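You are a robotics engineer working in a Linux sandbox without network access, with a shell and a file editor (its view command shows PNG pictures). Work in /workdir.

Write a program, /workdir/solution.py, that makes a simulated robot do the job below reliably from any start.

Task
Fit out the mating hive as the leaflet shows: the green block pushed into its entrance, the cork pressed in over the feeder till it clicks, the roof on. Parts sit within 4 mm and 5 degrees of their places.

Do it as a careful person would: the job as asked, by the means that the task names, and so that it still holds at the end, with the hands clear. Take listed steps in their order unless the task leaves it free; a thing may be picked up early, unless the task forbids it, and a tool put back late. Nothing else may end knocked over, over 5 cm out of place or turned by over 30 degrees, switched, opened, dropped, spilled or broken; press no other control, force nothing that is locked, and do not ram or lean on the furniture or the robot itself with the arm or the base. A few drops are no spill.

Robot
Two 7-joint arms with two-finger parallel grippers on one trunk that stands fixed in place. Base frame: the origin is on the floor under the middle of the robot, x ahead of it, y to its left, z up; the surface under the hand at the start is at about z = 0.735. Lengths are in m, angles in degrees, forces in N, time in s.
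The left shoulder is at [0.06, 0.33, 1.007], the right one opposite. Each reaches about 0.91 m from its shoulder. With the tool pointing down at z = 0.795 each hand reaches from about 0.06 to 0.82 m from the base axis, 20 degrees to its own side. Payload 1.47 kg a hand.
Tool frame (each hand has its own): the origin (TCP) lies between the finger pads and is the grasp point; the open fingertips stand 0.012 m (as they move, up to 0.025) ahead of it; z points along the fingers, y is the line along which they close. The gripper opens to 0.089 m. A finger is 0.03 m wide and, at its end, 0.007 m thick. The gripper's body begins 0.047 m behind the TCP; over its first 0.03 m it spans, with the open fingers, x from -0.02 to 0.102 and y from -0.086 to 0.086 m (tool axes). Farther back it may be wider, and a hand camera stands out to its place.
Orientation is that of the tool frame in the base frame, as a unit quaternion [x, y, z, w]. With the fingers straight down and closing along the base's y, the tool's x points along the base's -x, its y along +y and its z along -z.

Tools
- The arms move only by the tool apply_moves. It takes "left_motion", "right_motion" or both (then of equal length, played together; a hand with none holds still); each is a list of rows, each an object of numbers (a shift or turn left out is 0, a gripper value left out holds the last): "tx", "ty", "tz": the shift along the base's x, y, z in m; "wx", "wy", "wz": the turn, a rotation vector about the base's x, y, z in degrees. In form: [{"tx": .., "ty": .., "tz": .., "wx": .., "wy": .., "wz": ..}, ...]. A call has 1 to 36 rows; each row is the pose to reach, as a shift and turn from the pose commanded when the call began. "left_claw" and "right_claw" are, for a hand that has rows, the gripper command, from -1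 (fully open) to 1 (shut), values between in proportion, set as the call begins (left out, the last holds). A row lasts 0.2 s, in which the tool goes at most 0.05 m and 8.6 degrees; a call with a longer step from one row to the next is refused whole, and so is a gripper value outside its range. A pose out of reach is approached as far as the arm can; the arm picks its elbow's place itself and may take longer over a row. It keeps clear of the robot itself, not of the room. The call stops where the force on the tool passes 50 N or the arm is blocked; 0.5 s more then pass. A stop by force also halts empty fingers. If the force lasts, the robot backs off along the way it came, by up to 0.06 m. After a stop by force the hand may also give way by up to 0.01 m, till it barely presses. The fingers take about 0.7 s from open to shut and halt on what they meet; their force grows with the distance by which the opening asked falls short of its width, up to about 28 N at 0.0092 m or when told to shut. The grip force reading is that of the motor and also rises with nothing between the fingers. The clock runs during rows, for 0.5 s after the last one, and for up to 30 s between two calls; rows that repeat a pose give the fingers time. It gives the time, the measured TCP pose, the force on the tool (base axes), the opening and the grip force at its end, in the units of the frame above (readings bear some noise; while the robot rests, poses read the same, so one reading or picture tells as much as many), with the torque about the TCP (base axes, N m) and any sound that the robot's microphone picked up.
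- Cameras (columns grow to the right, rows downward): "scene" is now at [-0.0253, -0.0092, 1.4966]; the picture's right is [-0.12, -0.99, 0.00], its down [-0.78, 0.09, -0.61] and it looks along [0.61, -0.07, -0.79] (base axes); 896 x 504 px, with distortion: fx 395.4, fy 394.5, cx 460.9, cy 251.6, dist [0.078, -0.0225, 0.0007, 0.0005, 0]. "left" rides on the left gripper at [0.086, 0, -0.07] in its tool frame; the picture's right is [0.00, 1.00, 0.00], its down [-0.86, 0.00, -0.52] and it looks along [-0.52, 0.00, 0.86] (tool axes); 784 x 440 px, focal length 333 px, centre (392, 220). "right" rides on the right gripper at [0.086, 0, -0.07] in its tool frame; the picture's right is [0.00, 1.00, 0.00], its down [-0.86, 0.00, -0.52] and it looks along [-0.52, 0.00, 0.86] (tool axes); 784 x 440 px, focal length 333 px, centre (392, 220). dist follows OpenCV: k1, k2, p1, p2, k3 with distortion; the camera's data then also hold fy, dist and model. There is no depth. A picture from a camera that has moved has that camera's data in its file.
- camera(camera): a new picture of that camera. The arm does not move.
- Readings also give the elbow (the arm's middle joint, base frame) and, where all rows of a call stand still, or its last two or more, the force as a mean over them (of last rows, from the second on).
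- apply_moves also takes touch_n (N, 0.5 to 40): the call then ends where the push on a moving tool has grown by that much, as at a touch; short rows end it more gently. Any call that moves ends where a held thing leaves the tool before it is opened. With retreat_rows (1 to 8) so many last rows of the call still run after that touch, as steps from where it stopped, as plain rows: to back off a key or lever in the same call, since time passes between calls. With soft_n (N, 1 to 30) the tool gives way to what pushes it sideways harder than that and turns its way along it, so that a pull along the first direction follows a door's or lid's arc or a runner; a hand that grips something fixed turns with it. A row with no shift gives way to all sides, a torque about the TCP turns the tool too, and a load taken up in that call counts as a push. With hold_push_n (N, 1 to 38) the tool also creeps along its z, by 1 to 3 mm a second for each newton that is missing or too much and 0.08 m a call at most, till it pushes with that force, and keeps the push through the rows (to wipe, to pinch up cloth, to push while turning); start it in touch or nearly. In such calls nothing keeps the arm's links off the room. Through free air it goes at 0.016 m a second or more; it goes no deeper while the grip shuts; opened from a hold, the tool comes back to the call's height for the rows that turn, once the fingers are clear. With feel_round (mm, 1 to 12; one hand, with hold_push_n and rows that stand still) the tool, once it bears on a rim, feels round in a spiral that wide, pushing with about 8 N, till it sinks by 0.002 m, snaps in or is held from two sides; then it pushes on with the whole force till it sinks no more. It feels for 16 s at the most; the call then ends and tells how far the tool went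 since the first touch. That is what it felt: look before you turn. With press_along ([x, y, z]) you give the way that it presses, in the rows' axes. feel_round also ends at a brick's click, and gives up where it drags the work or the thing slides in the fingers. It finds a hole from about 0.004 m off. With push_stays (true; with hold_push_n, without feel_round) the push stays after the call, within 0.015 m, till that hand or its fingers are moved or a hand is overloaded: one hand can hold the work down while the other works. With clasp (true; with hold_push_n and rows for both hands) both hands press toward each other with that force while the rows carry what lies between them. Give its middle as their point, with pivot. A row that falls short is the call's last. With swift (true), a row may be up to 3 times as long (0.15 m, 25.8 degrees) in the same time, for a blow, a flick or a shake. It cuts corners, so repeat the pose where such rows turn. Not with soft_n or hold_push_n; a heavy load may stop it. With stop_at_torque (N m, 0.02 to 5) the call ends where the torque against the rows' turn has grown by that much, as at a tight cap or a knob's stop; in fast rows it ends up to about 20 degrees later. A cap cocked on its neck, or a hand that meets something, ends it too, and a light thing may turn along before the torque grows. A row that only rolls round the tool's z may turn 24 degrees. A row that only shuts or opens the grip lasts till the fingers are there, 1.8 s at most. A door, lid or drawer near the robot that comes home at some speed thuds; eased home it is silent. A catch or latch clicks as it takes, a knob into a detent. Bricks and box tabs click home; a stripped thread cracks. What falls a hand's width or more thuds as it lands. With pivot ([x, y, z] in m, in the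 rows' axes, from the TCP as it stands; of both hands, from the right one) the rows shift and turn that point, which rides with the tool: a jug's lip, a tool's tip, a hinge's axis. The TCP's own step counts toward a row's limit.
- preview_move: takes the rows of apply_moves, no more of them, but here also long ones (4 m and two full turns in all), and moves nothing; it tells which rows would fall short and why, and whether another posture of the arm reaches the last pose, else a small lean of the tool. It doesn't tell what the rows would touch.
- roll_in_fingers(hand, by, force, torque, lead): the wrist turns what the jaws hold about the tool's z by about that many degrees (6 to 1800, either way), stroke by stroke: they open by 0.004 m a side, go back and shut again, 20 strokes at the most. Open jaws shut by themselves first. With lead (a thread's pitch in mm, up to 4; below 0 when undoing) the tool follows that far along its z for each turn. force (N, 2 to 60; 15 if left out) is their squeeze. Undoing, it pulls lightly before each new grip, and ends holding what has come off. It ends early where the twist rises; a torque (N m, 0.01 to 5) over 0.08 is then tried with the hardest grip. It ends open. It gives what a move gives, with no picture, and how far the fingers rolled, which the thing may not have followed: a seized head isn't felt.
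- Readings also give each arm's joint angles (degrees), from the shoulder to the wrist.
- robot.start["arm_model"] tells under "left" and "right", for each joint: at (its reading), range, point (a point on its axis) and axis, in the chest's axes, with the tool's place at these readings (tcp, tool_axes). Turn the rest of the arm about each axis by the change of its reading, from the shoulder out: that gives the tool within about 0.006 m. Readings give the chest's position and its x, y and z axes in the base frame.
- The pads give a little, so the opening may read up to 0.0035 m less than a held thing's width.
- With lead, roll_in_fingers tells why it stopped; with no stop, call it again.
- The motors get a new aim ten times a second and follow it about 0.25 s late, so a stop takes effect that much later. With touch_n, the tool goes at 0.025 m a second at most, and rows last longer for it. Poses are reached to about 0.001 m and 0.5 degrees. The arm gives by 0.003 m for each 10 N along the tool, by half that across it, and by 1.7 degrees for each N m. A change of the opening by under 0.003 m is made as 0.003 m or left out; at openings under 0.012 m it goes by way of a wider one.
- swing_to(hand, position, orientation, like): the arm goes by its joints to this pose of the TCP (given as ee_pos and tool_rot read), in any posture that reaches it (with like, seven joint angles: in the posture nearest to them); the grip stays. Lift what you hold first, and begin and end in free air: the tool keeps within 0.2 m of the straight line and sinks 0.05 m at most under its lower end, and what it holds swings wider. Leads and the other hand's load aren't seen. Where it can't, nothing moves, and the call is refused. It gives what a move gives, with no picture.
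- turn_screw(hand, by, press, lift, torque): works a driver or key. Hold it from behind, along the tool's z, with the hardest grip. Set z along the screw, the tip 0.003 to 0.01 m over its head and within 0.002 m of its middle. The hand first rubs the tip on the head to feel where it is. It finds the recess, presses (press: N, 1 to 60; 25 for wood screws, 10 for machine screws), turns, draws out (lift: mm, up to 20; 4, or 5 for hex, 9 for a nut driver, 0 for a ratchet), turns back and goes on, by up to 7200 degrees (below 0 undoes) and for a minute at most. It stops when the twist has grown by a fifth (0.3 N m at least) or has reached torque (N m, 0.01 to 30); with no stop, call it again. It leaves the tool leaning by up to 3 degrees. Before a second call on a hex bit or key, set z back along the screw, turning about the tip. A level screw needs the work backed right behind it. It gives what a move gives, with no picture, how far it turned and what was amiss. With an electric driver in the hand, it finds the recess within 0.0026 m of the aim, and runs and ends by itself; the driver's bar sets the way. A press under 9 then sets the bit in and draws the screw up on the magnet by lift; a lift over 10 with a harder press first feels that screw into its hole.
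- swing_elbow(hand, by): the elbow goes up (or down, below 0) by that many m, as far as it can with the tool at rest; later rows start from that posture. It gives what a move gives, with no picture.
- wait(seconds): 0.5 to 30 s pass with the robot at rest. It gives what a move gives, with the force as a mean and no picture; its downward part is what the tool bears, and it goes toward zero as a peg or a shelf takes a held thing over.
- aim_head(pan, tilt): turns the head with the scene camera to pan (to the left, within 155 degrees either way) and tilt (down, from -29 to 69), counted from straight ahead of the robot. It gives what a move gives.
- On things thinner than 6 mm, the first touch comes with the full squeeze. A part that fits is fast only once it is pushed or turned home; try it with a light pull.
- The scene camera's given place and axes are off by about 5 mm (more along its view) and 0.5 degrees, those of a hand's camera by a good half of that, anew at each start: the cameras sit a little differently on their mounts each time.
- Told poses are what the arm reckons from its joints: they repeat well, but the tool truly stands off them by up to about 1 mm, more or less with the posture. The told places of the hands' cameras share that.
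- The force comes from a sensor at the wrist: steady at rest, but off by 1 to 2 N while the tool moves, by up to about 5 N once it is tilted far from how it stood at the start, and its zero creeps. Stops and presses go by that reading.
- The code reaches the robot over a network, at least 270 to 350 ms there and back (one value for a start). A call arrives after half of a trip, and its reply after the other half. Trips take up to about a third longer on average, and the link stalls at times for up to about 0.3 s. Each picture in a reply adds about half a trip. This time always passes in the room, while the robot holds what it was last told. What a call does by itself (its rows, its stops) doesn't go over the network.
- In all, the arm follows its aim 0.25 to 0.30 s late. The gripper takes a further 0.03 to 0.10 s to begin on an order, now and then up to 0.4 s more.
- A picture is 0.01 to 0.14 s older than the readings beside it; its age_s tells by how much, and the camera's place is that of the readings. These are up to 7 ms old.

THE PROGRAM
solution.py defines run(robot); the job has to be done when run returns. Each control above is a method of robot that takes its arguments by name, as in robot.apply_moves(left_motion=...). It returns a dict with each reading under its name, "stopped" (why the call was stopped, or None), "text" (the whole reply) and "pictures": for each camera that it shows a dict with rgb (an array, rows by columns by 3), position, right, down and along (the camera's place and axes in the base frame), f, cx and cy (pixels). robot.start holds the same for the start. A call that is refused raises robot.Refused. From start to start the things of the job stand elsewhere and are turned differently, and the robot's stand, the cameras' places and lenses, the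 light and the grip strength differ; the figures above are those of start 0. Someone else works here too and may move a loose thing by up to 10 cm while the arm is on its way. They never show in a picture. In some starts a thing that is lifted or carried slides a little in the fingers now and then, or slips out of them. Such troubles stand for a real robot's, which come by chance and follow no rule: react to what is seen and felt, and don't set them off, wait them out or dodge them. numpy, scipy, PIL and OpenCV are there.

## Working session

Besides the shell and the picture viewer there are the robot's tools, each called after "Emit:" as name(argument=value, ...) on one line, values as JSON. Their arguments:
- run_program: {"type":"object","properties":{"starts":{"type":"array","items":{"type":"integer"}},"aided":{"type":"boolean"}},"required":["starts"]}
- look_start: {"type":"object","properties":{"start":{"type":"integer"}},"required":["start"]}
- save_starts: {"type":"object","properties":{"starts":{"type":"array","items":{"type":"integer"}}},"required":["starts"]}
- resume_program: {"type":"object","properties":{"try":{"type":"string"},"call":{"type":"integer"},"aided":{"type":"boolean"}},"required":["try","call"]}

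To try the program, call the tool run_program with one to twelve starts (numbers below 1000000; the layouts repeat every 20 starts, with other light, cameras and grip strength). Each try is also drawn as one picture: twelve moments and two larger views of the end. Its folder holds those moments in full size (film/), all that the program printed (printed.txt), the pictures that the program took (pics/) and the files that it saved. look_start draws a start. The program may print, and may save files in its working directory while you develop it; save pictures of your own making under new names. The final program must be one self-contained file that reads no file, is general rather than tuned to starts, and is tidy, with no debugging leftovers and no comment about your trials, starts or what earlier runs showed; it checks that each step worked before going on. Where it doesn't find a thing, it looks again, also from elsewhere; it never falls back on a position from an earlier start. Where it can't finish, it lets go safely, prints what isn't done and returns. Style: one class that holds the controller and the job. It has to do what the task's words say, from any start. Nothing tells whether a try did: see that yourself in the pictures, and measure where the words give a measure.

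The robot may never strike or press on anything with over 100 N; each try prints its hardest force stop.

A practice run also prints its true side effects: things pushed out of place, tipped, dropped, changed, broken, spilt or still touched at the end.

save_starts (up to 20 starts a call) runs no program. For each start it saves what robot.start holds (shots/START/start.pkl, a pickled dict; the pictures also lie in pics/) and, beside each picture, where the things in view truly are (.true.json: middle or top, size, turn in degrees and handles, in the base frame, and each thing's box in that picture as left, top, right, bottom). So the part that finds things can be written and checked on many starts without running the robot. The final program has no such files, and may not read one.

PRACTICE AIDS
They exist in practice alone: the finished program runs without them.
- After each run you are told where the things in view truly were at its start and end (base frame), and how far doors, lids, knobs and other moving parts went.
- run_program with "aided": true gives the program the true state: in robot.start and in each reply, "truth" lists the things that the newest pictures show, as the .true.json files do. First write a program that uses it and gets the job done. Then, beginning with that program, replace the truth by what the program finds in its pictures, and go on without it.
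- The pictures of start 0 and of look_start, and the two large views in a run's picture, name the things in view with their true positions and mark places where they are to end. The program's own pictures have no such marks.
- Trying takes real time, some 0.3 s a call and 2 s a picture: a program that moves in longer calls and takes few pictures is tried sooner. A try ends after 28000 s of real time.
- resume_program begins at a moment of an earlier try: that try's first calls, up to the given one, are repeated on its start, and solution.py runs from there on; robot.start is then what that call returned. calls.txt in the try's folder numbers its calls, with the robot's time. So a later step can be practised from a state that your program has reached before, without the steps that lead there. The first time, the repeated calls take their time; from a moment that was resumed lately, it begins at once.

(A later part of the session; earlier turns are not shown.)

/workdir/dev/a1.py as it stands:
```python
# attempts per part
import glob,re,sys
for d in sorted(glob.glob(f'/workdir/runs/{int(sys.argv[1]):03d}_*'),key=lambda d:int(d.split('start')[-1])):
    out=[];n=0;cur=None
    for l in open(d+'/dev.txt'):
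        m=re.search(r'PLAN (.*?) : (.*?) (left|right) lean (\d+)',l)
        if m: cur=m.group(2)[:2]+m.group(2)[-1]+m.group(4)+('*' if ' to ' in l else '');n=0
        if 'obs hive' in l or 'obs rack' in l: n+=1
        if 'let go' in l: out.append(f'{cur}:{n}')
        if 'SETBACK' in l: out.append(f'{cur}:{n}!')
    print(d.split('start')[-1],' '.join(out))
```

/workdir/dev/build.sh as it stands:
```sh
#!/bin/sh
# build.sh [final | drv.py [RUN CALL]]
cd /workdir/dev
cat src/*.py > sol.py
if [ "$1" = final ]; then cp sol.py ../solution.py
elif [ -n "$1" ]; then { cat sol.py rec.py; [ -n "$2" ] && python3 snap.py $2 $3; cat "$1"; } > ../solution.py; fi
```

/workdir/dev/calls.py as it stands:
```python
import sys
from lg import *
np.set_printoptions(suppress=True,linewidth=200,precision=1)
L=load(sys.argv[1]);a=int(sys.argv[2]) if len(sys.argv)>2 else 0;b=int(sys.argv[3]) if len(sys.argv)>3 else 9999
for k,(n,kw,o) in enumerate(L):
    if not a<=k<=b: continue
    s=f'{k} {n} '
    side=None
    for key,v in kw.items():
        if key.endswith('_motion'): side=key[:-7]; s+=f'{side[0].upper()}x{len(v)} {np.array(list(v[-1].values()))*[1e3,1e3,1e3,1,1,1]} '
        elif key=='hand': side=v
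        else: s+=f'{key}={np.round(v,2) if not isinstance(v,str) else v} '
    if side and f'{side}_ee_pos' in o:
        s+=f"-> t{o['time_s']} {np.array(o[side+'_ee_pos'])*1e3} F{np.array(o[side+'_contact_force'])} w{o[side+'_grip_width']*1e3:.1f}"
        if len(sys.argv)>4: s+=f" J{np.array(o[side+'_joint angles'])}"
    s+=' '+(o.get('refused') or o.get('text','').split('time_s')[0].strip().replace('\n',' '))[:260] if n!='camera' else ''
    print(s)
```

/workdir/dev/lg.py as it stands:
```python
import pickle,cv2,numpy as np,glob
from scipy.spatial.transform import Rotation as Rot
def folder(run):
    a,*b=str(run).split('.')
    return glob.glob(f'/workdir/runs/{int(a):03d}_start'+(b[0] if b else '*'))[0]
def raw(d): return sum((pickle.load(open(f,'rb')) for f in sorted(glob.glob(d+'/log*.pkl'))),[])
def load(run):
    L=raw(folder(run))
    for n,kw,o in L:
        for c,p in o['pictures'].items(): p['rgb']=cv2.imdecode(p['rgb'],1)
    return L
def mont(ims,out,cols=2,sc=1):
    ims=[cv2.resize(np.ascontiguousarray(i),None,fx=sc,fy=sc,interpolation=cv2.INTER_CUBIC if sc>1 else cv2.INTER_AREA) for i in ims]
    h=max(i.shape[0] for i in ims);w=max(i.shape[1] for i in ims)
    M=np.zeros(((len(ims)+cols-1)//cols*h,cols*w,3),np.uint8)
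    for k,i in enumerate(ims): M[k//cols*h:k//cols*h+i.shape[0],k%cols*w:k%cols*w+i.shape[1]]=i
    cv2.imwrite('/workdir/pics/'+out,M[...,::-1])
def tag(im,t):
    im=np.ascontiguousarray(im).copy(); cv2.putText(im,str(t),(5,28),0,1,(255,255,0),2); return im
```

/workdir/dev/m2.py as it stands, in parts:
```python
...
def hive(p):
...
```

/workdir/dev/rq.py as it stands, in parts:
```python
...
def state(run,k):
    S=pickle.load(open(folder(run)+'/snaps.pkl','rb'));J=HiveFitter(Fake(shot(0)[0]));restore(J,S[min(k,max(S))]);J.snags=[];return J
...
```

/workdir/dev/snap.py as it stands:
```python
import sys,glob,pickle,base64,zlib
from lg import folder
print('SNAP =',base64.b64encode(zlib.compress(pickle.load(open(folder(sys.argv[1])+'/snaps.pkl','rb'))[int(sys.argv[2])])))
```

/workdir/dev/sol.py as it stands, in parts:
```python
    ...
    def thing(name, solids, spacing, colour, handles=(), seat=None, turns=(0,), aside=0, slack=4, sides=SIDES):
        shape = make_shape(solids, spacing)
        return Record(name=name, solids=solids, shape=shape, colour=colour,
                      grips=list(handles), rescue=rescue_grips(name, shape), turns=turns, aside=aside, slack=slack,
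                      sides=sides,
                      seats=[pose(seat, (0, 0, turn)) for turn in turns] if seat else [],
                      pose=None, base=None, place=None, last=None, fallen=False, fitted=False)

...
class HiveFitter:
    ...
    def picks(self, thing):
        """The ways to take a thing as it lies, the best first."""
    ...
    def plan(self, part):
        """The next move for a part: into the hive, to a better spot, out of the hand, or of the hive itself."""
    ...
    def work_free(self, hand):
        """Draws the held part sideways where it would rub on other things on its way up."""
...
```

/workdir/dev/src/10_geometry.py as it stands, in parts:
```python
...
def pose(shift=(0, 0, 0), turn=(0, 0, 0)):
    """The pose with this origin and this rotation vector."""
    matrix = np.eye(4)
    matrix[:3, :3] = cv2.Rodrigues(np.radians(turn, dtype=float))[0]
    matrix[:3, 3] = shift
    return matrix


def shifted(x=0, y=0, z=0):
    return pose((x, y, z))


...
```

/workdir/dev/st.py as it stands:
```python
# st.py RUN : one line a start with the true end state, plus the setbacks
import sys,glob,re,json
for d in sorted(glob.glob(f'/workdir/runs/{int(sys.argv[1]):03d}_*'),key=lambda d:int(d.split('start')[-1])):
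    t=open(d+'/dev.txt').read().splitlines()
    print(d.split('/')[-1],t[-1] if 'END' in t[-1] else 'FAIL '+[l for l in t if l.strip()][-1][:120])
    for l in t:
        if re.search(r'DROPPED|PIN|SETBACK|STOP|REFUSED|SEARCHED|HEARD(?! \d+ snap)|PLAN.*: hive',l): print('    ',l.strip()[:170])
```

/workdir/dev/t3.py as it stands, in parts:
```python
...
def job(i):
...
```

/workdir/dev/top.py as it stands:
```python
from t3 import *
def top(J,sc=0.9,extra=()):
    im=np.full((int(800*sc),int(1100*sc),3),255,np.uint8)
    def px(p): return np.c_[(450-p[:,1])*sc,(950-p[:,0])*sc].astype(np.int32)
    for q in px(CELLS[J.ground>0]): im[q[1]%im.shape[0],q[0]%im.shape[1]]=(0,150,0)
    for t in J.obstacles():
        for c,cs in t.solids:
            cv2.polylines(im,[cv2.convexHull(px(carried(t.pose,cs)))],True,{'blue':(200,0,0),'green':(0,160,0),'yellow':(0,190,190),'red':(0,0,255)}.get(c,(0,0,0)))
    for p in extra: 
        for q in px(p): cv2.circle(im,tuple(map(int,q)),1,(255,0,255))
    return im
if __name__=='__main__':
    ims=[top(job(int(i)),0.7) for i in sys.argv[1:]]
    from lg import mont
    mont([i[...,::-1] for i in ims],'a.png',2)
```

```bash
cd /workdir/dev; export OMP_NUM_THREADS=1 OPENBLAS_NUM_THREADS=1; ./build.sh; (python3 t3.py 0 1 2 3 4 5 6 7 8 9 > o1.txt 2>&1 & python3 t3.py 10 11 12 13 14 15 16 17 18 19 > o2.txt 2>&1; wait); cat o1.txt o2.txt
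cat > x.py <<'EOF'
from rq import *
import time
J=state('26.51',263);p=J.things['board'];t0=time.time()
try:
    pl=J.plan(p);print(pl.thing.name,pl.hand.side,None if pl.spot is None else (pl.spot-J.hive.pose)[:3,3],time.time()-t0)
except Setback as e: print(e)
# work_free
import t3
for i in (0,1,5,9):
  for inside_ in (0,1):
    J=t3.job(i);b=J.things['block']
    if inside_: b.pose=J.hive.pose@shifted(y=-6)@b.seats[0]
    pk=J.picks(b)
    if not pk: print(i,inside_,'no picks');continue
    h=pk[0].hand;h.grip=pk[0].grip;h.holds=b;h.grasp=h.grip.tool;h.pose=b.pose@h.grasp
    got=[];J.nudge=lambda hand,way,**k:got.append(np.array(way)@J.hive.pose[:3,:3])
    t0=time.time();J.work_free(h);print(i,inside_,got,'%.1f'%(time.time()-t0))
EOF
python3 x.py
```

```text
0 blk L16 2.0| exr R10 0.6| fer R8 2.1| fr1 R15 1.2| fr2 R15 1.2| fr3 R30 1.8| fr4 L*15 5.4| fr4 R0 4.6| bod R0 0.7| cok R0 0.8| rof R0 0.5| 2s
1 [hive R 0,-25,-0] blk R*15 5.4| blk L16 2.2| exr R0 0.4| fer R0 0.8| fr1 R15 1.2| fr2 R15 1.2| fr3 L15 1.1| fr4 L0 3.7| bod R0 0.6| cok R0 0.8| rof R0 0.6| 17s
2 blk L*0 4.7| blk R12 4.2| exr L10 0.6| fer L0 0.8| fr1 R*30 3.6| fr1 R0 1.9| fr2 R40 2.6| fr3 L30 1.8| fr4 L15 1.2| bod R0 0.7| cok L0 0.8| rof R0 0.5| 4s
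3 blk L30 2.9| exr R0 0.5| fer L*0 1.8| fer R0 0.8| fr1 R15 1.2| fr2 R15 1.1| fr3 R30 1.8| fr4 L0 5.6| bod R0 0.7| cok L*0 1.5| cok R0 0.8| rof R0 0.5| 6s
4 blk L12 3.6| exr R0 0.4| fer R0 0.8| fr1 R0 0.8| fr2 R15 1.1| fr3 R15 1.1| fr4 L*0 2.6| fr4 R0 2.0| bod R0 0.7| cok R0 0.8| rof R0 0.5| 2s
5 blk L*8 5.1| blk L16 2.0| exr R0 0.4| fer R0 0.9| fr1 R0 0.8| fr2 L0 0.8| fr3 L0 0.8| fr4 L0 1.9| bod L0 0.6| cok L15 1.5| rof R0 0.7| 4s
6 [hive R 0,0,14] blk L*0 5.7| blk R16 3.6| exr R0 0.4| fer R0 0.7| fr1 R0 0.8| fr2 R0 0.8| fr3 R0 0.8| fr4 R0 1.9| bod R15 3.5| cok R15 1.2| rof R0 0.5| 11s
7 blk L12 5.5| exr R0 0.4| fer R0 0.8| fr1 R0 0.8| fr2 R15 1.1| fr3 L15 1.1| fr4 L0 2.1| bod R0 0.7| cok R0 0.8| rof R0 0.5| 2s
8 blk R*0 2.4| blk L16 1.9| exr R0 0.4| fer L*0 1.8| fer R0 0.8| fr1 R15 1.2| fr2 L0 1.1| fr3 L0 0.8| fr4 L0 1.9| bod L0 0.6| cok R0 0.8| rof R0 0.5| 7s
9 blk R*8 2.8| blk L16 2.0| exr R0 0.4| fer R0 0.8| fr1 R0 0.8| fr2 R0 0.8| fr3 R0 0.8| fr4 R0 2.2| bod R15 2.5| cok R0 0.8| rof R0 0.5| 5s
10 blk R*15 2.9| blk L16 2.0| exr R0 0.4| fer R0 0.8| fr1 R0 0.8| fr2 R0 0.8| fr3 L15 1.1| fr4 L0 2.0| bod L15 1.0| cok R0 0.8| rof R0 0.6| 6s
11 blk L*12 3.2| blk R16 2.3| exr R0 0.4| fer R8 1.3| fr1 R0 2.0| fr2 R15 1.1| fr3 R15 1.1| fr4 R30 2.1| bod R0 0.7| cok R0 1.1| rof R0 0.6| 3s
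12 blk L30 2.8| exr R0 0.4| fer R0 0.8| fr1 R0 0.8| fr2 R0 0.8| fr3 R0 0.8| fr4 L0 2.0| bod L15 1.0| cok R0 0.9| rof R0 0.5| 2s
13 blk R16 2.4| exr R10 0.6| fer L*0 1.8| fer R0 0.7| fr1 L15 1.2| fr2 L15 1.1| fr3 L15 1.1| fr4 L0 1.9| bod R0 0.6| cok R0 0.8| rof R0 0.5| 3s
14 blk R30 5.6| exr R0 0.4| fer L0 0.8| fr1 R0 3.1| fr2 R15 1.2| fr3 L15 1.1| fr4 L15 1.2| bod R0 0.9| cok L0 0.8| rof R0 0.7| 2s
15 [hive R 0,0,-14] blk R12 2.7| exr R0 0.4| fer R0 0.7| fr1 R0 1.9| fr2 R0 0.8| fr3 R15 1.1| fr4 R15 1.2| bod R0 0.7| cok R0 1.0| rof R0 0.4| 6s
16 [hive R 0,-50,-28] blk L*30 10.3| blk R12 4.7| exr R0 0.5| fer L8 1.4| fr1 R0 3.6| fr2 R15 1.1| fr3 R30 1.8| fr4 R30 2.5| bod R0 0.6| cok L15 1.2| rof R0 0.5| 19s
17 blk L16 2.5| exr R0 0.4| fer R0 0.8| fr1 R0 0.8| fr2 R0 0.8| fr3 R0 0.8| fr4 R0 2.2| bod R15 2.1| cok R0 0.8| rof R0 0.5| 2s
18 blk L16 1.9| exr R0 0.4| fer R0 0.8| fr1 R0 0.8| fr2 R0 0.8| fr3 L0 0.8| fr4 L0 1.9| bod L0 0.6| cok R0 0.8| rof R0 0.6| 1s
19 blk L16 1.9| exr R0 0.4| fer R0 0.8| fr1 R15 1.2| fr2 R15 1.2| fr3 L15 1.1| fr4 L0 2.5| bod R0 0.7| cok L30 1.9| rof R0 0.5| 1s
hive right [25.  0.  0.] 4.982029438018799
0 0 [] 0.1
0 1 [array([ -0. , -24. ,   0.5])] 0.3
1 0 no picks
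1 1 [array([ -0. , -24. ,   0.5])] 0.3
5 0 [] 0.1
5 1 [array([ -0. , -24. ,   0.5])] 0.3
9 0 [] 0.1
9 1 [array([ -0. , -24. ,   0.5])] 0.3
```

```bash
cd /workdir/dev; ./build.sh drv.py; cp -r src src_v27
```

```text
(no output)
```

Emit:
run_program(starts=[52,53,54,55,56,57,58,59,60,61,62,63], aided=true)

```text
start 52: the program ran to its end; ended at 530 s after 222 calls; force stops 0; side effects: none; picture: runs/027_start52/film.png
truly, at the start (base frame, m): hive box middle [0.475, -0.211, 0.798], turned -82.0 degrees; wax frame middle [0.48, 0.144, 0.801], turned -90.0 degrees; wax frame middle [0.48, 0.102, 0.801], turned -90.0 degrees; wax frame middle [0.48, 0.06, 0.801], turned -90.0 degrees; wax frame middle [0.48, 0.018, 0.801], turned -90.0 degrees; queen excluder middle [0.48, -0.028, 0.796], turned -90.0 degrees; feeder tub middle [0.268, 0.162, 0.786], turned -93.0 degrees; entrance block middle [0.265, -0.01, 0.746], turned 175.0 degrees; crown board middle [0.273, -0.265, 0.747], turned -95.0 degrees; hive roof middle [0.436, -0.66, 0.776], turned 1.0 degrees; cork middle [0.341, 0.044, 0.747], turned 6.0 degrees; hive leaflet middle [0.716, -0.216, 0.868], turned -87.0 degrees
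truly, at the end (base frame, m): hive box middle [0.476, -0.212, 0.798], turned -82.0 degrees; entrance block middle [0.42, -0.185, 0.758], turned -82.0 degrees; crown board middle [0.496, -0.21, 0.865], turned -81.0 degrees; hive roof middle [0.495, -0.207, 0.888], turned 98.0 degrees; cork middle [0.508, -0.286, 0.865], turned -54.0 degrees

start 53: the program ran to its end; ended at 1012 s after 381 calls; force stops 0; side effects: none; picture: runs/027_start53/film.png
truly, at the start (base frame, m): hive box middle [0.545, -0.095, 0.798], turned -97.0 degrees; wax frame middle [0.58, 0.244, 0.801], turned -90.0 degrees; wax frame middle [0.58, 0.202, 0.801], turned -90.0 degrees; wax frame middle [0.58, 0.16, 0.801], turned -90.0 degrees; wax frame middle [0.58, 0.118, 0.801], turned -90.0 degrees; queen excluder middle [0.58, 0.072, 0.796], turned -90.0 degrees; feeder tub middle [0.604, 0.366, 0.786], turned 47.0 degrees; entrance block middle [0.395, 0.026, 0.746], turned 26.0 degrees; crown board middle [0.374, -0.186, 0.747], turned -88.0 degrees; hive roof middle [0.591, -0.459, 0.776], turned 90.0 degrees; cork middle [0.353, 0.137, 0.747], turned -40.0 degrees
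truly, at the end (base frame, m): hive box middle [0.541, -0.091, 0.798], turned -95.0 degrees; entrance block middle [0.491, -0.052, 0.758], turned -95.0 degrees; crown board middle [0.561, -0.092, 0.865], turned -95.0 degrees; hive roof middle [0.561, -0.092, 0.888], turned -96.0 degrees; cork middle [0.554, -0.169, 0.865], turned -20.0 degrees

start 54: the program ran to its end; ended at 420 s after 127 calls; force stops 0; side effects: none; picture: runs/027_start54/film.png
truly, at the start (base frame, m): hive box middle [0.514, -0.186, 0.798], turned 80.0 degrees; wax frame middle [0.53, 0.244, 0.801], turned -90.0 degrees; wax frame middle [0.53, 0.202, 0.801], turned -90.0 degrees; wax frame middle [0.53, 0.16, 0.801], turned -90.0 degrees; wax frame middle [0.53, 0.118, 0.801], turned -90.0 degrees; queen excluder middle [0.53, 0.072, 0.796], turned -90.0 degrees; feeder tub middle [0.36, 0.267, 0.786], turned -119.0 degrees; entrance block middle [0.407, 0.129, 0.746], turned -56.0 degrees; crown board middle [0.325, -0.178, 0.747], turned -92.0 degrees; hive roof middle [0.597, -0.549, 0.776], turned -169.0 degrees; cork middle [0.588, 0.003, 0.747], turned 171.0 degrees; hive leaflet middle [0.757, -0.101, 0.868], turned -93.0 degrees
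truly, at the end (base frame, m): hive box middle [0.512, -0.186, 0.798], turned 80.0 degrees; wax frame middle [0.53, 0.244, 0.801], turned -90.0 degrees; wax frame middle [0.53, 0.202, 0.801], turned -90.0 degrees; wax frame middle [0.53, 0.16, 0.801], turned -90.0 degrees; wax frame middle [0.53, 0.118, 0.801], turned -90.0 degrees; queen excluder middle [0.53, 0.072, 0.796], turned -90.0 degrees; feeder tub middle [0.36, 0.267, 0.786], turned -119.0 degrees; entrance block middle [0.623, -0.244, 0.746], turned 92.0 degrees; crown board middle [0.325, -0.178, 0.747], turned -92.0 degrees; hive roof middle [0.597, -0.549, 0.776], turned -169.0 degrees; cork middle [0.588, 0.003, 0.747], turned 171.0 degrees
Stopped: there is no room to fit the block. Not fitted: block, excluder, feeder, frame 1, frame 2, frame 3, frame 4, board, cork, roof.

start 55: the program ran to its end; ended at 508 s after 211 calls; force stops 0; side effects: none; picture: runs/027_start55/film.png
truly, at the start (base frame, m): hive box middle [0.541, -0.203, 0.798], turned 89.0 degrees; wax frame middle [0.53, 0.144, 0.801], turned -90.0 degrees; wax frame middle [0.53, 0.102, 0.801], turned -90.0 degrees; wax frame middle [0.53, 0.06, 0.801], turned -90.0 degrees; wax frame middle [0.53, 0.018, 0.801], turned -90.0 degrees; queen excluder middle [0.53, -0.028, 0.796], turned -90.0 degrees; feeder tub middle [0.324, 0.189, 0.786], turned 36.0 degrees; entrance block middle [0.324, -0.056, 0.746], turned 74.0 degrees; crown board middle [0.333, -0.222, 0.747], turned 100.0 degrees; hive roof middle [0.419, -0.492, 0.776], turned -8.0 degrees; cork middle [0.412, 0.021, 0.747], turned -171.0 degrees
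truly, at the end (base frame, m): hive box middle [0.54, -0.207, 0.798], turned 75.0 degrees; wax frame middle [0.527, -0.183, 0.803], turned -105.0 degrees; wax frame middle [0.517, -0.216, 0.803], turned -106.0 degrees; wax frame middle [0.508, -0.249, 0.803], turned -105.0 degrees; wax frame middle [0.499, -0.281, 0.803], turned -105.0 degrees; queen excluder middle [0.533, -0.158, 0.798], turned -105.0 degrees; feeder tub middle [0.542, -0.127, 0.798], turned 74.0 degrees; entrance block middle [0.58, -0.254, 0.758], turned 74.0 degrees; crown board middle [0.522, -0.202, 0.865], turned 75.0 degrees; hive roof middle [0.521, -0.201, 0.888], turned -105.0 degrees; cork middle [0.542, -0.128, 0.865], turned 21.0 degrees

start 56: the program ran to its end; ended at 880 s after 351 calls; force stops 0; side effects: none; picture: runs/027_start56/film.png
truly, at the start (base frame, m): hive box middle [0.577, -0.115, 0.798], turned -180.0 degrees; wax frame middle [0.58, 0.194, 0.801], turned -90.0 degrees; wax frame middle [0.58, 0.152, 0.801], turned -90.0 degrees; wax frame middle [0.58, 0.11, 0.801], turned -90.0 degrees; wax frame middle [0.58, 0.068, 0.801], turned -90.0 degrees; queen excluder middle [0.58, 0.022, 0.796], turned -90.0 degrees; feeder tub middle [0.407, 0.288, 0.786], turned -8.0 degrees; entrance block middle [0.499, 0.283, 0.746], turned 11.0 degrees; crown board middle [0.36, -0.193, 0.747], turned -91.0 degrees; hive roof middle [0.538, -0.484, 0.776], turned 78.0 degrees; cork middle [0.473, 0.168, 0.747], turned -89.0 degrees; hive leaflet middle [0.828, -0.208, 0.868], turned -84.0 degrees
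truly, at the end (base frame, m): hive box middle [0.576, -0.186, 0.798], turned 151.0 degrees; entrance block middle [0.631, -0.158, 0.758], turned 151.0 degrees; crown board middle [0.565, -0.203, 0.865], turned 151.0 degrees; hive roof middle [0.565, -0.202, 0.888], turned 151.0 degrees; cork middle [0.498, -0.165, 0.865], turned -162.0 degrees

start 57: the program ran to its end; ended at 573 s after 234 calls; force stops 0; side effects: none; picture: runs/027_start57/film.png
truly, at the start (base frame, m): hive box middle [0.484, -0.295, 0.798], turned -81.0 degrees; wax frame middle [0.48, 0.144, 0.801], turned -90.0 degrees; wax frame middle [0.48, 0.102, 0.801], turned -90.0 degrees; wax frame middle [0.48, 0.06, 0.801], turned -90.0 degrees; wax frame middle [0.48, 0.018, 0.801], turned -90.0 degrees; queen excluder middle [0.48, -0.028, 0.796], turned -90.0 degrees; feeder tub middle [0.305, 0.141, 0.786], turned -172.0 degrees; entrance block middle [0.334, -0.076, 0.746], turned 158.0 degrees; crown board middle [0.282, -0.282, 0.747], turned -101.0 degrees; hive roof middle [0.402, -0.638, 0.776], turned 4.0 degrees; cork middle [0.259, 0.036, 0.747], turned 109.0 degrees; hive leaflet middle [0.72, -0.338, 0.868], turned -95.0 degrees
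truly, at the end (base frame, m): hive box middle [0.488, -0.294, 0.798], turned -81.0 degrees; wax frame middle [0.496, -0.208, 0.803], turned -82.0 degrees; wax frame middle [0.5, -0.243, 0.803], turned -81.0 degrees; wax frame middle [0.506, -0.277, 0.803], turned -82.0 degrees; wax frame middle [0.511, -0.31, 0.803], turned -82.0 degrees; entrance block middle [0.432, -0.267, 0.758], turned -81.0 degrees; crown board middle [0.508, -0.291, 0.865], turned -81.0 degrees; hive roof middle [0.508, -0.291, 0.888], turned 98.0 degrees

start 58: the program ran to its end; ended at 619 s after 248 calls; force stops 0; side effects: none; picture: runs/027_start58/film.png
truly, at the start (base frame, m): hive box middle [0.46, -0.133, 0.798], turned -89.0 degrees; wax frame middle [0.48, 0.194, 0.801], turned -90.0 degrees; wax frame middle [0.48, 0.152, 0.801], turned -90.0 degrees; wax frame middle [0.48, 0.11, 0.801], turned -90.0 degrees; wax frame middle [0.48, 0.068, 0.801], turned -90.0 degrees; queen excluder middle [0.48, 0.022, 0.796], turned -90.0 degrees; feeder tub middle [0.268, 0.187, 0.786], turned -138.0 degrees; entrance block middle [0.528, 0.274, 0.746], turned 138.0 degrees; crown board middle [0.268, -0.185, 0.747], turned -91.0 degrees; hive roof middle [0.452, -0.491, 0.776], turned 41.0 degrees; cork middle [0.344, 0.022, 0.747], turned 95.0 degrees
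truly, at the end (base frame, m): hive box middle [0.462, -0.132, 0.798], turned -89.0 degrees; entrance block middle [0.41, -0.097, 0.758], turned -89.0 degrees; crown board middle [0.482, -0.132, 0.865], turned -89.0 degrees; hive roof middle [0.482, -0.132, 0.888], turned -89.0 degrees; cork middle [0.483, -0.209, 0.865], turned 19.0 degrees

start 59: the program ran to its end; ended at 507 s after 206 calls; force stops 0; side effects: none; picture: runs/027_start59/film.png
truly, at the start (base frame, m): hive box middle [0.534, -0.173, 0.798], turned -84.0 degrees; wax frame middle [0.53, 0.244, 0.801], turned -90.0 degrees; wax frame middle [0.53, 0.202, 0.801], turned -90.0 degrees; wax frame middle [0.53, 0.16, 0.801], turned -90.0 degrees; wax frame middle [0.53, 0.118, 0.801], turned -90.0 degrees; queen excluder middle [0.53, 0.072, 0.796], turned -90.0 degrees; feeder tub middle [0.365, 0.217, 0.786], turned -21.0 degrees; entrance block middle [0.344, 0.081, 0.746], turned -12.0 degrees; crown board middle [0.324, -0.139, 0.747], turned -93.0 degrees; hive roof middle [0.43, -0.434, 0.776], turned -19.0 degrees; cork middle [0.618, -0.014, 0.747], turned 90.0 degrees
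truly, at the end (base frame, m): hive box middle [0.535, -0.174, 0.798], turned -84.0 degrees; entrance block middle [0.48, -0.145, 0.758], turned -84.0 degrees; crown board middle [0.554, -0.173, 0.865], turned -84.0 degrees; hive roof middle [0.554, -0.171, 0.888], turned 96.0 degrees; cork middle [0.562, -0.249, 0.865], turned 119.0 degrees

start 60: the program ran to its end; ended at 550 s after 231 calls; force stops 0; side effects: none; picture: runs/027_start60/film.png
truly, at the start (base frame, m): hive box middle [0.609, -0.225, 0.798], turned -85.0 degrees; wax frame middle [0.63, 0.144, 0.801], turned -90.0 degrees; wax frame middle [0.63, 0.102, 0.801], turned -90.0 degrees; wax frame middle [0.63, 0.06, 0.801], turned -90.0 degrees; wax frame middle [0.63, 0.018, 0.801], turned -90.0 degrees; queen excluder middle [0.63, -0.028, 0.796], turned -90.0 degrees; feeder tub middle [0.418, 0.251, 0.786], turned -99.0 degrees; entrance block middle [0.578, 0.287, 0.746], turned 90.0 degrees; crown board middle [0.42, -0.288, 0.747], turned -85.0 degrees; hive roof middle [0.623, -0.528, 0.776], turned 73.0 degrees; cork middle [0.374, -0.068, 0.747], turned 85.0 degrees
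truly, at the end (base frame, m): hive box middle [0.63, -0.224, 0.798], turned -87.0 degrees; wax frame middle [0.646, -0.139, 0.803], turned -88.0 degrees; wax frame middle [0.648, -0.174, 0.803], turned -87.0 degrees; entrance block middle [0.578, -0.192, 0.758], turned -87.0 degrees; crown board middle [0.651, -0.223, 0.865], turned -87.0 degrees; hive roof middle [0.652, -0.223, 0.888], turned -88.0 degrees

start 61: the program ran to its end; ended at 705 s after 283 calls; force stops 0; side effects: none; picture: runs/027_start61/film.png
truly, at the start (base frame, m): hive box middle [0.518, -0.163, 0.798], turned -97.0 degrees; wax frame middle [0.53, 0.244, 0.801], turned -90.0 degrees; wax frame middle [0.53, 0.202, 0.801], turned -90.0 degrees; wax frame middle [0.53, 0.16, 0.801], turned -90.0 degrees; wax frame middle [0.53, 0.118, 0.801], turned -90.0 degrees; queen excluder middle [0.53, 0.072, 0.796], turned -90.0 degrees; feeder tub middle [0.375, 0.103, 0.786], turned -157.0 degrees; entrance block middle [0.565, 0.006, 0.746], turned -20.0 degrees; crown board middle [0.332, -0.162, 0.747], turned -95.0 degrees; hive roof middle [0.484, -0.431, 0.776], turned 0.0 degrees; cork middle [0.45, 0.001, 0.747], turned 114.0 degrees
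truly, at the end (base frame, m): hive box middle [0.523, -0.186, 0.798], turned -97.0 degrees; entrance block middle [0.476, -0.145, 0.758], turned -97.0 degrees; crown board middle [0.543, -0.189, 0.865], turned -97.0 degrees; hive roof middle [0.542, -0.188, 0.888], turned 83.0 degrees; cork middle [0.534, -0.265, 0.865], turned -7.0 degrees

start 62: the program ran to its end; ended at 568 s after 238 calls; force stops 0; side effects: none; picture: runs/027_start62/film.png
truly, at the start (base frame, m): hive box middle [0.568, -0.154, 0.798], turned 98.0 degrees; wax frame middle [0.58, 0.294, 0.801], turned -90.0 degrees; wax frame middle [0.58, 0.252, 0.801], turned -90.0 degrees; wax frame middle [0.58, 0.21, 0.801], turned -90.0 degrees; wax frame middle [0.58, 0.168, 0.801], turned -90.0 degrees; queen excluder middle [0.58, 0.122, 0.796], turned -90.0 degrees; feeder tub middle [0.368, 0.252, 0.786], turned -90.0 degrees; entrance block middle [0.356, 0.132, 0.746], turned -27.0 degrees; crown board middle [0.365, -0.084, 0.747], turned -92.0 degrees; hive roof middle [0.491, -0.459, 0.776], turned 17.0 degrees; cork middle [0.625, 0.034, 0.747], turned -79.0 degrees
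truly, at the end (base frame, m): hive box middle [0.566, -0.156, 0.798], turned 97.0 degrees; crown board middle [0.546, -0.158, 0.865], turned 98.0 degrees; hive roof middle [0.546, -0.157, 0.888], turned 97.0 degrees; cork middle [0.536, -0.082, 0.865], turned -177.0 degrees

start 63: the program ran to its end; ended at 693 s after 284 calls; force stops 0; side effects: none; picture: runs/027_start63/film.png
truly, at the start (base frame, m): hive box middle [0.582, -0.171, 0.798], turned -83.0 degrees; wax frame middle [0.58, 0.194, 0.801], turned -90.0 degrees; wax frame middle [0.58, 0.152, 0.801], turned -90.0 degrees; wax frame middle [0.58, 0.11, 0.801], turned -90.0 degrees; wax frame middle [0.58, 0.068, 0.801], turned -90.0 degrees; queen excluder middle [0.58, 0.022, 0.796], turned -90.0 degrees; feeder tub middle [0.468, 0.241, 0.786], turned 167.0 degrees; entrance block middle [0.39, 0.087, 0.746], turned -145.0 degrees; crown board middle [0.393, -0.124, 0.747], turned -83.0 degrees; hive roof middle [0.508, -0.503, 0.776], turned -148.0 degrees; cork middle [0.686, 0.141, 0.747], turned 53.0 degrees; hive leaflet middle [0.804, -0.226, 0.868], turned -92.0 degrees
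truly, at the end (base frame, m): hive box middle [0.582, -0.17, 0.798], turned -83.0 degrees; entrance block middle [0.527, -0.142, 0.758], turned -83.0 degrees; crown board middle [0.602, -0.167, 0.865], turned -83.0 degrees; hive roof middle [0.602, -0.167, 0.888], turned -83.0 degrees; cork middle [0.611, -0.243, 0.865], turned 1.0 degrees
```

```bash
cd /workdir/dev; python3 st.py 27; python3 a1.py 27; cat ../runs/027_start54/dev.txt | cut -c1-330
```

```text
027_start52 222 t530 END
     !! SETBACK 170 the fingers missed the cork
027_start53 381 t1012 END
     HEARD 21 thud
     STOP 21 stopped in row 9 (right hand): the held thing left the tool; the commanded pose is now the measured one
     !! SETBACK 21 the block slipped out of the fingers
     39 t131 PIN block [395.2  -6.6 785. ] [395.4 -4.9 756.1 | 142.2 107.0 1.8] slant 178 err -0.2 -0.1 -0.8 yaw 0.9 tilt 180 cpu 7
     HEARD 203 thud
     STOP 203 stopped in row 8 (left hand): the held thing left the tool; the commanded pose is now the measured one
     !! SETBACK 203 the frame 4 slipped out of the fingers
     222 t569 PIN frame 4 [573.5  54.5 785. ] [571.4 85.9 813.3 | -29.6 30.4 84.2] slant 39 err -0.6 0.0 -1.3 yaw -0.2 tilt 39 cpu 8
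     HEARD 289 thud
     STOP 289 stopped in row 4 (right hand): the held thing left the tool; the commanded pose is now the measured one
     !! SETBACK 289 the cork slipped out of the fingers
     307 t804 PIN cork [376.2  99.4 785. ] None cpu 6
     314 t825 PIN cork [401.1  59.3 785. ] [377.1 99.5 733.4 | 2.5 -5.5 -92.4] slant 5 err -0.9 -0.1 -1.6 yaw 3.5 tilt 0 cpu 6
     STOP 343 stopped in row 6 (right hand): the held thing left the tool; the commanded pose is now the measured one
     !! SETBACK 343 the roof slipped out of the fingers
     361 t948 PIN roof [ 616.5 -465.7  785. ] [609.2 -463.2 734.3 | 0.2 -0.0 96.4] slant 0 err -0.7 -1.3 -0.7 yaw 0.4 tilt 0 cpu 6
027_start54 FAIL 127 t419 GAVE UP
     !! SETBACK 33 there is no room behind the block
     STOP 52 stopped in row 7 (right hand): the held thing left the tool; the commanded pose is now the measured one
     !! SETBACK 52 the block slipped out of the fingers
     70 t206 PIN block [ 622.6 -242.8  785. ] [623.9 -243.3 757.3 | 123.6 129.0 -0.3] slant 179 err 1.0 0.5 0.3 yaw 0.4 tilt 180 cpu 6
     !! SETBACK 70 there is no room to fit the block
     !! SETBACK 82 there is no room to fit the block
     !! SETBACK 93 there is no room to fit the block
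     !! SETBACK 104 there is no room to fit the block
     !! SETBACK 115 there is no room to fit the block
     !! SETBACK 126 there is no room to fit the block
027_start55 211 t508 END
     14 t33 PLAN block : hive right lean 0 cost 0.2 to [520.7 -201.9 733.6 | 0.1 -0.1 74.3] cpu 5
027_start56 351 t880 END
     14 t32 PLAN block : hive right lean 0 cost 0.2 to [576.8 -184.9 734.8 | 0.0 -0.0 152.3] cpu 19
     !! SETBACK 181 the frame 3 doesn't go into its place
     !! SETBACK 315 the roof doesn't go into its place
027_start57 234 t572 END
     STOP 84 stopped in row 16 (right hand): the held thing left the tool; the commanded pose is now the measured one
     !! SETBACK 84 the frame 1 slipped out of the fingers
     102 t280 PIN frame 1 [ 506.5 -306.6  785. ] [510.5 -308.7 849.8 | 0.2 -0.1 -81.1] slant 0 err 1.6 1.4 -1.2 yaw -0.1 tilt 0 cpu 9
027_start58 248 t618 END
     STOP 152 stopped in row 5 (left hand): the held thing left the tool; the commanded pose is now the measured one
     !! SETBACK 152 the board slipped out of the fingers
     170 t416 PIN board [ 271.9 -184.4  785. ] [268.1 -183.7 734.7 | -0.3 0.1 -90.6] slant 0 err 1.1 0.3 -0.3 yaw 0.4 tilt 0 cpu 6
     !! SETBACK 219 the fingers missed the roof
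027_start59 206 t507 END
027_start60 231 t550 END
027_start61 283 t705 END
     14 t32 PLAN block : hive right lean 0 cost 0.2 to [538.7 -191.0 735.7 | -0.0 -0.1 -96.7] cpu 11
     STOP 224 stopped in row 6 (right hand): the held thing left the tool; the commanded pose is now the measured one
     !! SETBACK 224 the roof slipped out of the fingers
     242 t588 PIN roof [ 488.4 -440.7  785. ] [489.0 -438.7 734.6 | -0.1 0.0 -4.9] slant 0 err -1.0 -0.7 -0.4 yaw 0.1 tilt 0 cpu 7
     HEARD 248 thud
     STOP 248 stopped in row 8 (right hand): the held thing left the tool; the commanded pose is now the measured one
     !! SETBACK 248 the roof slipped out of the fingers
     266 t656 PIN roof [ 485.6 -443.7  785. ] [485.0 -438.3 734.5 | 0.0 -0.0 175.2] slant 0 err -1.0 -0.3 -0.5 yaw 0.2 tilt 0 cpu 7
027_start62 238 t568 END
027_start63 284 t693 END
     STOP 167 stopped in row 6 (right hand): the held thing left the tool; the commanded pose is now the measured one
     !! SETBACK 167 the board slipped out of the fingers
     185 t450 PIN board [ 390.4 -125.8  785. ] [391.2 -125.7 734.2 | -0.2 0.1 -83.9] slant 0 err 0.2 -1.7 -0.8 yaw 0.1 tilt 0 cpu 7
     !! SETBACK 209 the fingers missed the cork
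     STOP 249 stopped in row 5 (right hand): the held thing left the tool; the commanded pose is now the measured one
     !! SETBACK 249 the roof slipped out of the fingers
     267 t648 PIN roof [ 505.7 -501.6  785. ] [506.4 -498.5 734.4 | -0.2 0.3 -149.0] slant 0 err -0.4 -1.6 -0.6 yaw -0.0 tilt 0 cpu 7
52 blk30:1 exr0:1 fer0:1 fr10:1 fr20:1 fr30:1 fr40:1 bod15:1 cok0:0! cok0:1 rof0:1
53 blk16:0! blk135*:0 blk45*:0 blk16:1 exr10:1 fer0*:0 fer0:1 fr115:1 fr215:1 fr315:1 fr40:0! fr40:2 bod0:1 cok0:0! cok0:1 rof0:0! rof0:2
54 blk30:1 blk30:1! blk30:0! blk30:0! blk30:0! blk30:0! blk30:0! blk30:0! blk30:0!
55 hie0*:1 blk12:1 exr0:1 fer0:1 fr10:1 fr20:1 fr315:1 fr415:1 bod0:1 cok0:1 rof0:1
56 hie0*:1 blk30*:0 blk12:1 exr0:1 fer8:1 fr10:1 fr215:1 fr330:3! fr330*:0 fr30:1 fr430:1 bod0:1 cok15:1 rof0:3! rof7*:0 rof15:1
57 blk16:1 exr0:1 fer0:1 fr10:1! fr10:1 fr20:1 fr30:1 fr40:1 bod15:1 cok0:1 rof0:1
58 blk16:1 exr0:1 fer0:1 fr10:1 fr20:1 fr30:1 fr40:1 bod0:0! bod0:1 cok0:1 rof0:0! rof0:1
59 blk16:1 exr0:1 fer0:1 fr115:1 fr215:1 fr315:1 fr40:1 bod0:1 cok30:1 rof0:1
60 blk16:1 exr10:1 fer8:1 fr115:1 fr215:1 fr330:1 fr415*:1 fr40:1 bod0:1 cok0:1 rof0:1
61 hie0*:1 blk15*:0 blk16:1 exr0:1 fer0:1 fr115:1 fr215:1 fr315:1 fr40:1 bod0:1 cok0:1 rof0:0! rof0:0! rof0:1
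62 blk0*:0 blk12:1 exr10:1 fer0:1 fr130*:1 fr10:1 fr240:1 fr330:1 fr415:1 bod0:1 cok0:1 rof0:1
63 blk30:1 exr0:1 fer0*:0 fer0:1 fr115:1 fr215:1 fr330:1 fr40:1 bod0:0! bod0:1 cok0*:0! cok30:1 rof0:0! rof0:1
14 t32 survey cpu 36 hive err -1.6 -0.1 0.1 yaw -0.3 tilt 0; rack no truth; leaflet no truth; block err 2.0 3.5 0.0 yaw -0.9 tilt 0; feeder err -0.8 -0.3 0.2 yaw 0.1 tilt 0; board err -1.5 0.4 -0.0 yaw -0.1 tilt 0; cork err 2.0 2.1 0.0 yaw 1.7 tilt 0; roof err 2.4 0.9 0.5 yaw -0.2 tilt 0
14 t32 PLAN block : block right lean 30 cost 5.4  cpu 1
   16 t67 obs block moved 2.1 0.3 sh 0.85 col 0.99 n 104 err 1.5 1.5 0.1 yaw -0.7 tilt 0
   19 t78 took w58.0 [0.  0.  1.4]
   22 t86 held [-2.1 0.0 1.0 | 0.0 0.3 -0.0] w58.0 err 1.7 0.8 -1.4 yaw -0.3 tilt 0
   22 t86 obs hive moved 3.4 0.2 sh 0.82 col 0.90 n 594 err 1.7 0.6 0.9 yaw -0.1 tilt 0
   25 t94 held [-1.5 0.3 2.4 | -0.1 -0.1 0.0] w58.0 err 1.9 0.6 -1.4 yaw -0.4 tilt 5
   28 t101 let go at [-35.6 -70.6 11.3 | 0.1 0.0 -0.3] [ 0.8 -0.5 -1.7]
   33 t108 inspect [-35.2 -73.0 12.2 | 0.1 0.0 0.1] err 0.9 0.3 1.1 yaw -0.3 tilt 0 | hive err 1.2 0.5 0.9 yaw -0.4 tilt 0
!! SETBACK 33 there is no room behind the block
45 t131 survey cpu 3 hive err 2.0 0.8 1.2 yaw -0.3 tilt 0; rack no truth; leaflet no truth; block err -1.1 1.2 1.1 yaw -0.1 tilt 0; feeder err -0.3 -0.1 0.3 yaw -0.2 tilt 0; board err -1.4 0.3 -0.0 yaw -0.1 tilt 0; cork err -0.3 0.7 -0.0 yaw 4.6 tilt 0; roof err 2.8 0.1 1.0 yaw -0.2 tilt 0
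45 t131 PLAN block : block right lean 30 cost 7.9  cpu 0
   47 t140 obs block moved 2.9 0.4 sh 0.89 col 0.95 n 40 err 1.6 0.2 1.1 yaw -0.5 tilt 0
   51 t155 took w58.0 [-1.1  0.1 -1.5]
   STOP 52 stopped in row 7 (right hand): the held thing left the tool; the commanded pose is now the measured one
!! SETBACK 52 the block slipped out of the fingers
   70 t206 PIN block [ 622.6 -242.8  785. ] [623.9 -243.3 757.3 | 123.6 129.0 -0.3] slant 179 err 1.0 0.5 0.3 yaw 0.4 tilt 180 cpu 6
70 t206 survey cpu 20 hive err 2.5 0.4 0.8 yaw -0.4 tilt 0; rack no truth; leaflet err -20.4 -0.4 1.6 yaw -0.2 tilt 0; block err 1.0 0.5 0.3 yaw 0.4 tilt 180; feeder err -0.6 -0.4 0.4 yaw 0.3 tilt 0; board err -1.4 -0.0 0.1 yaw 0.0 tilt 0; cork err 2.8 1.5 -0.0 yaw 3.4 tilt 0; roof err 2.7 0.3 1.3 yaw -0.2 tilt 0
!! SETBACK 70 there is no room to fit the block
82 t254 survey cpu 2 hive err 2.9 0.8 1.4 yaw -0.4 tilt 0; rack no truth; leaflet no truth; block err 2.7 1.2 0.3 yaw -0.0 tilt 180; feeder err -0.3 -0.3 0.5 yaw -0.1 tilt 0; board err -1.5 0.2 0.1 yaw -0.2 tilt 0; cork err -0.6 0.6 -0.0 yaw 6.0 tilt 0; roof err 2.8 0.6 1.6 yaw -0.2 tilt 0
!! SETBACK 82 there is no room to fit the block
93 t290 survey cpu 2 hive err 3.0 0.7 1.6 yaw -0.4 tilt 0; rack no truth; leaflet no truth; block err 2.9 1.0 0.3 yaw 0.4 tilt 180; feeder err 0.0 -0.3 0.6 yaw -0.5 tilt 0; board err 2.2 1.5 0.2 yaw 0.1 tilt 0; cork err -0.4 0.5 -0.0 yaw 7.7 tilt 0; roof err 2.7 0.6 1.9 yaw -0.2 tilt 0
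!! SETBACK 93 there is no room to fit the block
104 t323 survey cpu 2 hive err 3.0 0.5 1.8 yaw -0.4 tilt 0; rack no truth; leaflet no truth; block err 3.4 0.9 0.4 yaw -0.8 tilt 180; feeder err -0.3 -0.4 0.7 yaw -0.1 tilt 0; board err -1.3 0.0 0.2 yaw -0.1 tilt 0; cork err 0.1 0.4 -0.0 yaw 5.4 tilt 0; roof err 3.2 0.5 2.1 yaw -0.2 tilt 0
!! SETBACK 104 there is no room to fit the block
115 t362 survey cpu 3 hive err 3.2 0.8 1.9 yaw -0.4 tilt 0; rack no truth; leaflet no truth; block err 2.8 1.0 0.5 yaw -0.6 tilt 180; feeder err -0.2 -0.5 0.7 yaw -0.2 tilt 0; board err -1.2 0.6 0.3 yaw -0.0 tilt 0; cork err 3.5 2.0 -0.0 yaw -1.7 tilt 0; roof err 2.8 0.8 2.2 yaw -0.2 tilt 0
!! SETBACK 115 there is no room to fit the block
126 t400 survey cpu 3 hive err 3.1 0.6 1.9 yaw -0.4 tilt 0; rack no truth; leaflet no truth; block err 2.7 1.2 0.5 yaw -1.2 tilt 180; feeder err -0.3 -0.7 0.9 yaw -0.5 tilt 0; board err 2.2 1.5 0.3 yaw 0.0 tilt 0; cork err 3.2 1.8 -0.0 yaw -2.5 tilt 0; roof err 2.7 1.1 2.2 yaw -0.2 tilt 0
!! SETBACK 126 there is no room to fit the block
127 t419 GAVE UP
```

```bash
cd /workdir/dev; python3 calls.py 27.54 46 53 | cut -c1-260; sed -n '/PLAN frame 3/,/PLAN frame 4/p;/PLAN roof/,$p' ../runs/027_start56/dev.txt | cut -c1-200
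```

```text
46 apply_moves right_claw=-1.0 Rx22 [  35.5  120.3 -228.    -1.5   -0.2  149.9] -> t140.3 [ 579.3 -234.   908.2] F[-1.4  0.1 -1.1] w88.7 
47 camera camera=right 
48 apply_moves right_claw=-0.8 Rx4 [ 2.8 -2.   0.5  0.  -0.  -0.4] -> t142.5 [ 582.2 -235.3  908. ] F[-1.  -0.2 -1.5] w80.0 
49 apply_moves touch_n=4.0 Rx27 [   0.     0.  -131.7    0.     0.     0. ] -> t148.9 [ 582.3 -235.4  776.7] F[-1.   0.2 -1.4] w80.0 
50 apply_moves right_claw=1.0 Rx1 [0. 0. 0. 0. 0. 0.] -> t151.0 [ 582.1 -235.2  777. ] F[-1.1  0.  -1.4] w58.0 
51 apply_moves Rx13 [23.6 -4.4  0.5  0.   0.   0. ] -> t154.8 [ 605.5 -239.9  777.1] F[-1.1  0.1 -1.5] w58.0 
52 apply_moves Rx7 [  0.    0.  131.2   0.    0.    0. ] -> t157.4 [ 605.4 -239.6  904.4] F[-0.9  0.  -1.9] w0.0 
53 apply_moves Rx2 [ 0.   0.  24.8 -0.  -0.   0. ] -> t158.8 [ 605.1 -239.7  929.2] F[-0.9 -0.2 -1.8] w0.0 
145 t364 PLAN frame 3 : frame 3 right lean 30 cost 1.8  cpu 0
   147 t368 obs frame 3 moved 1.4 0.0 sh 0.87 col 1.00 n 94 err 0.1 1.1 0.3 yaw -0.0 tilt 0
   150 t375 took w16.0 [ 0.2 -0.3 -0.4]
   153 t380 held [-5.1 0.1 8.8 | 0.0 -0.0 -0.1] w16.0 err 1.7 4.9 1.0 yaw -0.1 tilt 4
   153 t380 obs hive moved 0.6 0.0 sh 0.53 col 0.73 n 562 err -0.2 1.6 0.3 yaw 0.1 tilt 0
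   156 t387 held [-4.6 0.5 7.4 | 0.0 -0.0 -0.2] w16.0 err 2.5 4.6 -8.2 yaw 0.0 tilt 4
   156 t387 obs hive moved 0.2 0.0 sh 0.59 col 0.69 n 621 err -0.2 1.6 0.4 yaw 0.1 tilt 0
   169 t424 held [-1.9 0.2 3.4 | 0.1 0.0 -0.2] w16.0 err 3.3 7.7 -13.6 yaw 0.2 tilt 9
   169 t424 obs hive moved 0.2 0.0 sh 0.59 col 0.67 n 594 err -0.3 1.4 0.4 yaw 0.1 tilt 0
!! SETBACK 181 the frame 3 doesn't go into its place
188 t480 survey cpu 2 hive err 0.1 -0.1 0.1 yaw 0.1 tilt 0; rack no truth; leaflet no truth; frame 3 err 6.4 0.3 -16.3 yaw 0.5 tilt 9; board err -0.7 -0.6 0.2 yaw -0.1 tilt 0; cork err -0.5 -0.4 -0.0 
188 t480 PLAN frame 3 : frame 3 right lean 30 cost 4.2 to [420.0 -20.0 831.0 | 0.0 0.0 0.0] cpu 0
   191 t490 held [4.1 -0.3 -7.1 | 0.0 0.0 0.1] w16.0 err -0.2 7.7 -7.8 yaw 0.8 tilt 9
   194 t500 let go at [215.9 -90.5 95.1 | -0.2 -0.3 -151.3] [-0.4  1.1 -0.3]
197 t504 PLAN frame 3 : frame 3 right lean 0 cost 0.8  cpu 0
   199 t507 obs frame 3 moved 18.9 0.5 sh 0.92 col 0.99 n 144 err -0.1 1.1 -0.0 yaw 0.5 tilt 0
   199 t507 REPLAN w88.8 [ 0.3 -0.3  0.1]
199 t507 PLAN frame 3 : frame 3 right lean 0 cost 0.8  cpu 0
   201 t509 obs frame 3 moved 0.4 0.0 sh 0.90 col 1.00 n 119 err -0.4 1.3 0.1 yaw 0.5 tilt 0
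   205 t518 took w16.0 [-0.4 -0.3  0.6]
   208 t522 held [-0.2 0.0 0.4 | 0.2 -0.0 0.0] w16.0 err -0.1 1.1 -0.4 yaw 0.3 tilt 0
   208 t522 obs hive moved 1.9 0.1 sh 0.65 col 0.79 n 829 err 0.4 1.7 0.2 yaw 0.0 tilt 0
   211 t532 held [0.1 0.1 -0.1 | 0.0 0.0 0.1] w16.0 err -0.7 0.7 0.2 yaw 0.2 tilt 0
   213 t538 let go at [-15.0 0.7 116.1 | -0.1 0.3 -179.7] [ 0.  -0.4  0.7]
   218 t544 inspect [-14.9 -0.3 116.3 | 0.2 0.0 -179.8] err -0.8 2.0 0.7 yaw 0.2 tilt 0 | hive err -0.2 1.4 0.5 yaw 0.0 tilt 0
218 t544 PLAN frame 4 : frame 4 right lean 30 cost 2.6  cpu 0
277 t682 PLAN roof : roof right lean 0 cost 0.5  cpu 0
   280 t691 obs roof moved 1.4 0.1 sh 0.95 col 0.95 n 202 err -1.0 0.4 0.7 yaw 0.3 tilt 0
   283 t699 took w17.9 [-0.7 -0.2  3. ]
   286 t705 held [0.0 -0.0 0.0 | 0.1 -0.2 -0.0] w17.9 err -45.6 25.8 0.1 yaw -0.1 tilt 0
   286 t705 obs hive moved 0.7 0.2 sh 0.58 col 0.97 n 151 err -0.6 1.3 0.3 yaw 0.1 tilt 0
   300 t750 held [-0.0 -0.0 -0.5 | -0.1 -6.9 0.0] w17.9 err -47.4 26.6 6.6 yaw 0.1 tilt 7
   300 t750 obs hive moved 0.3 0.0 sh 0.56 col 0.94 n 147 err -0.4 1.3 0.5 yaw 0.2 tilt 0
   303 t759 held [0.0 0.0 -0.1 | -0.0 -0.1 0.0] w17.9 err -48.2 26.9 0.1 yaw 0.1 tilt 0
   303 t759 obs hive moved 0.2 0.1 sh 0.57 col 0.96 n 174 err -0.5 1.1 0.6 yaw 0.1 tilt 0
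!! SETBACK 315 the roof doesn't go into its place
322 t815 survey cpu 2 hive err -0.8 -0.1 0.4 yaw 0.1 tilt 0; rack no truth; leaflet err -19.0 -1.9 1.6 yaw -0.2 tilt 0; roof err -51.6 1.6 6.3 yaw 0.0 tilt 7
322 t815 PLAN roof : roof right lean 7 cost 0.2 to [460.0 -380.0 735.0 | 0.0 0.0 135.0] cpu 0
   325 t823 held [0.1 -0.0 -0.7 | -0.0 -6.6 -0.0] w17.9 err -40.8 40.2 6.7 yaw 0.1 tilt 7
   329 t835 let go at [6.6 206.1 -1.1 | 0.1 0.4 -16.0] [-0.3 -0.6 -1.1]
332 t839 PLAN roof : roof right lean 15 cost 0.7  cpu 0
   334 t841 obs roof moved 56.9 0.1 sh 0.55 col 0.80 n 115 err 0.1 0.6 0.5 yaw 0.1 tilt 0
   334 t841 REPLAN w88.8 [ 0.3 -0.9  0.5]
334 t841 PLAN roof : roof right lean 15 cost 0.7  cpu 0
   336 t843 obs roof moved 0.2 0.1 sh 0.97 col 0.97 n 201 err -0.1 0.6 0.6 yaw 0.1 tilt 0
   339 t852 took w17.9 [-0.3  0.6  1.3]
   342 t856 held [0.0 0.0 0.1 | 0.0 0.1 0.2] w17.9 err -0.2 0.9 0.2 yaw -0.1 tilt 0
   342 t856 obs hive moved 3.1 0.1 sh 0.60 col 0.95 n 114 err -1.2 3.0 -0.3 yaw 0.0 tilt 0
   345 t869 let go at [-0.3 0.7 113.0 | 0.2 0.2 -0.1] [-0.1  0.  -0.5]
   350 t875 inspect [0.2 0.7 112.4 | 0.3 -0.0 0.1] err -0.4 1.2 0.2 yaw 0.1 tilt 0 | hive err -1.2 3.0 -0.3 yaw 0.0 tilt 0
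351 t880 END
```

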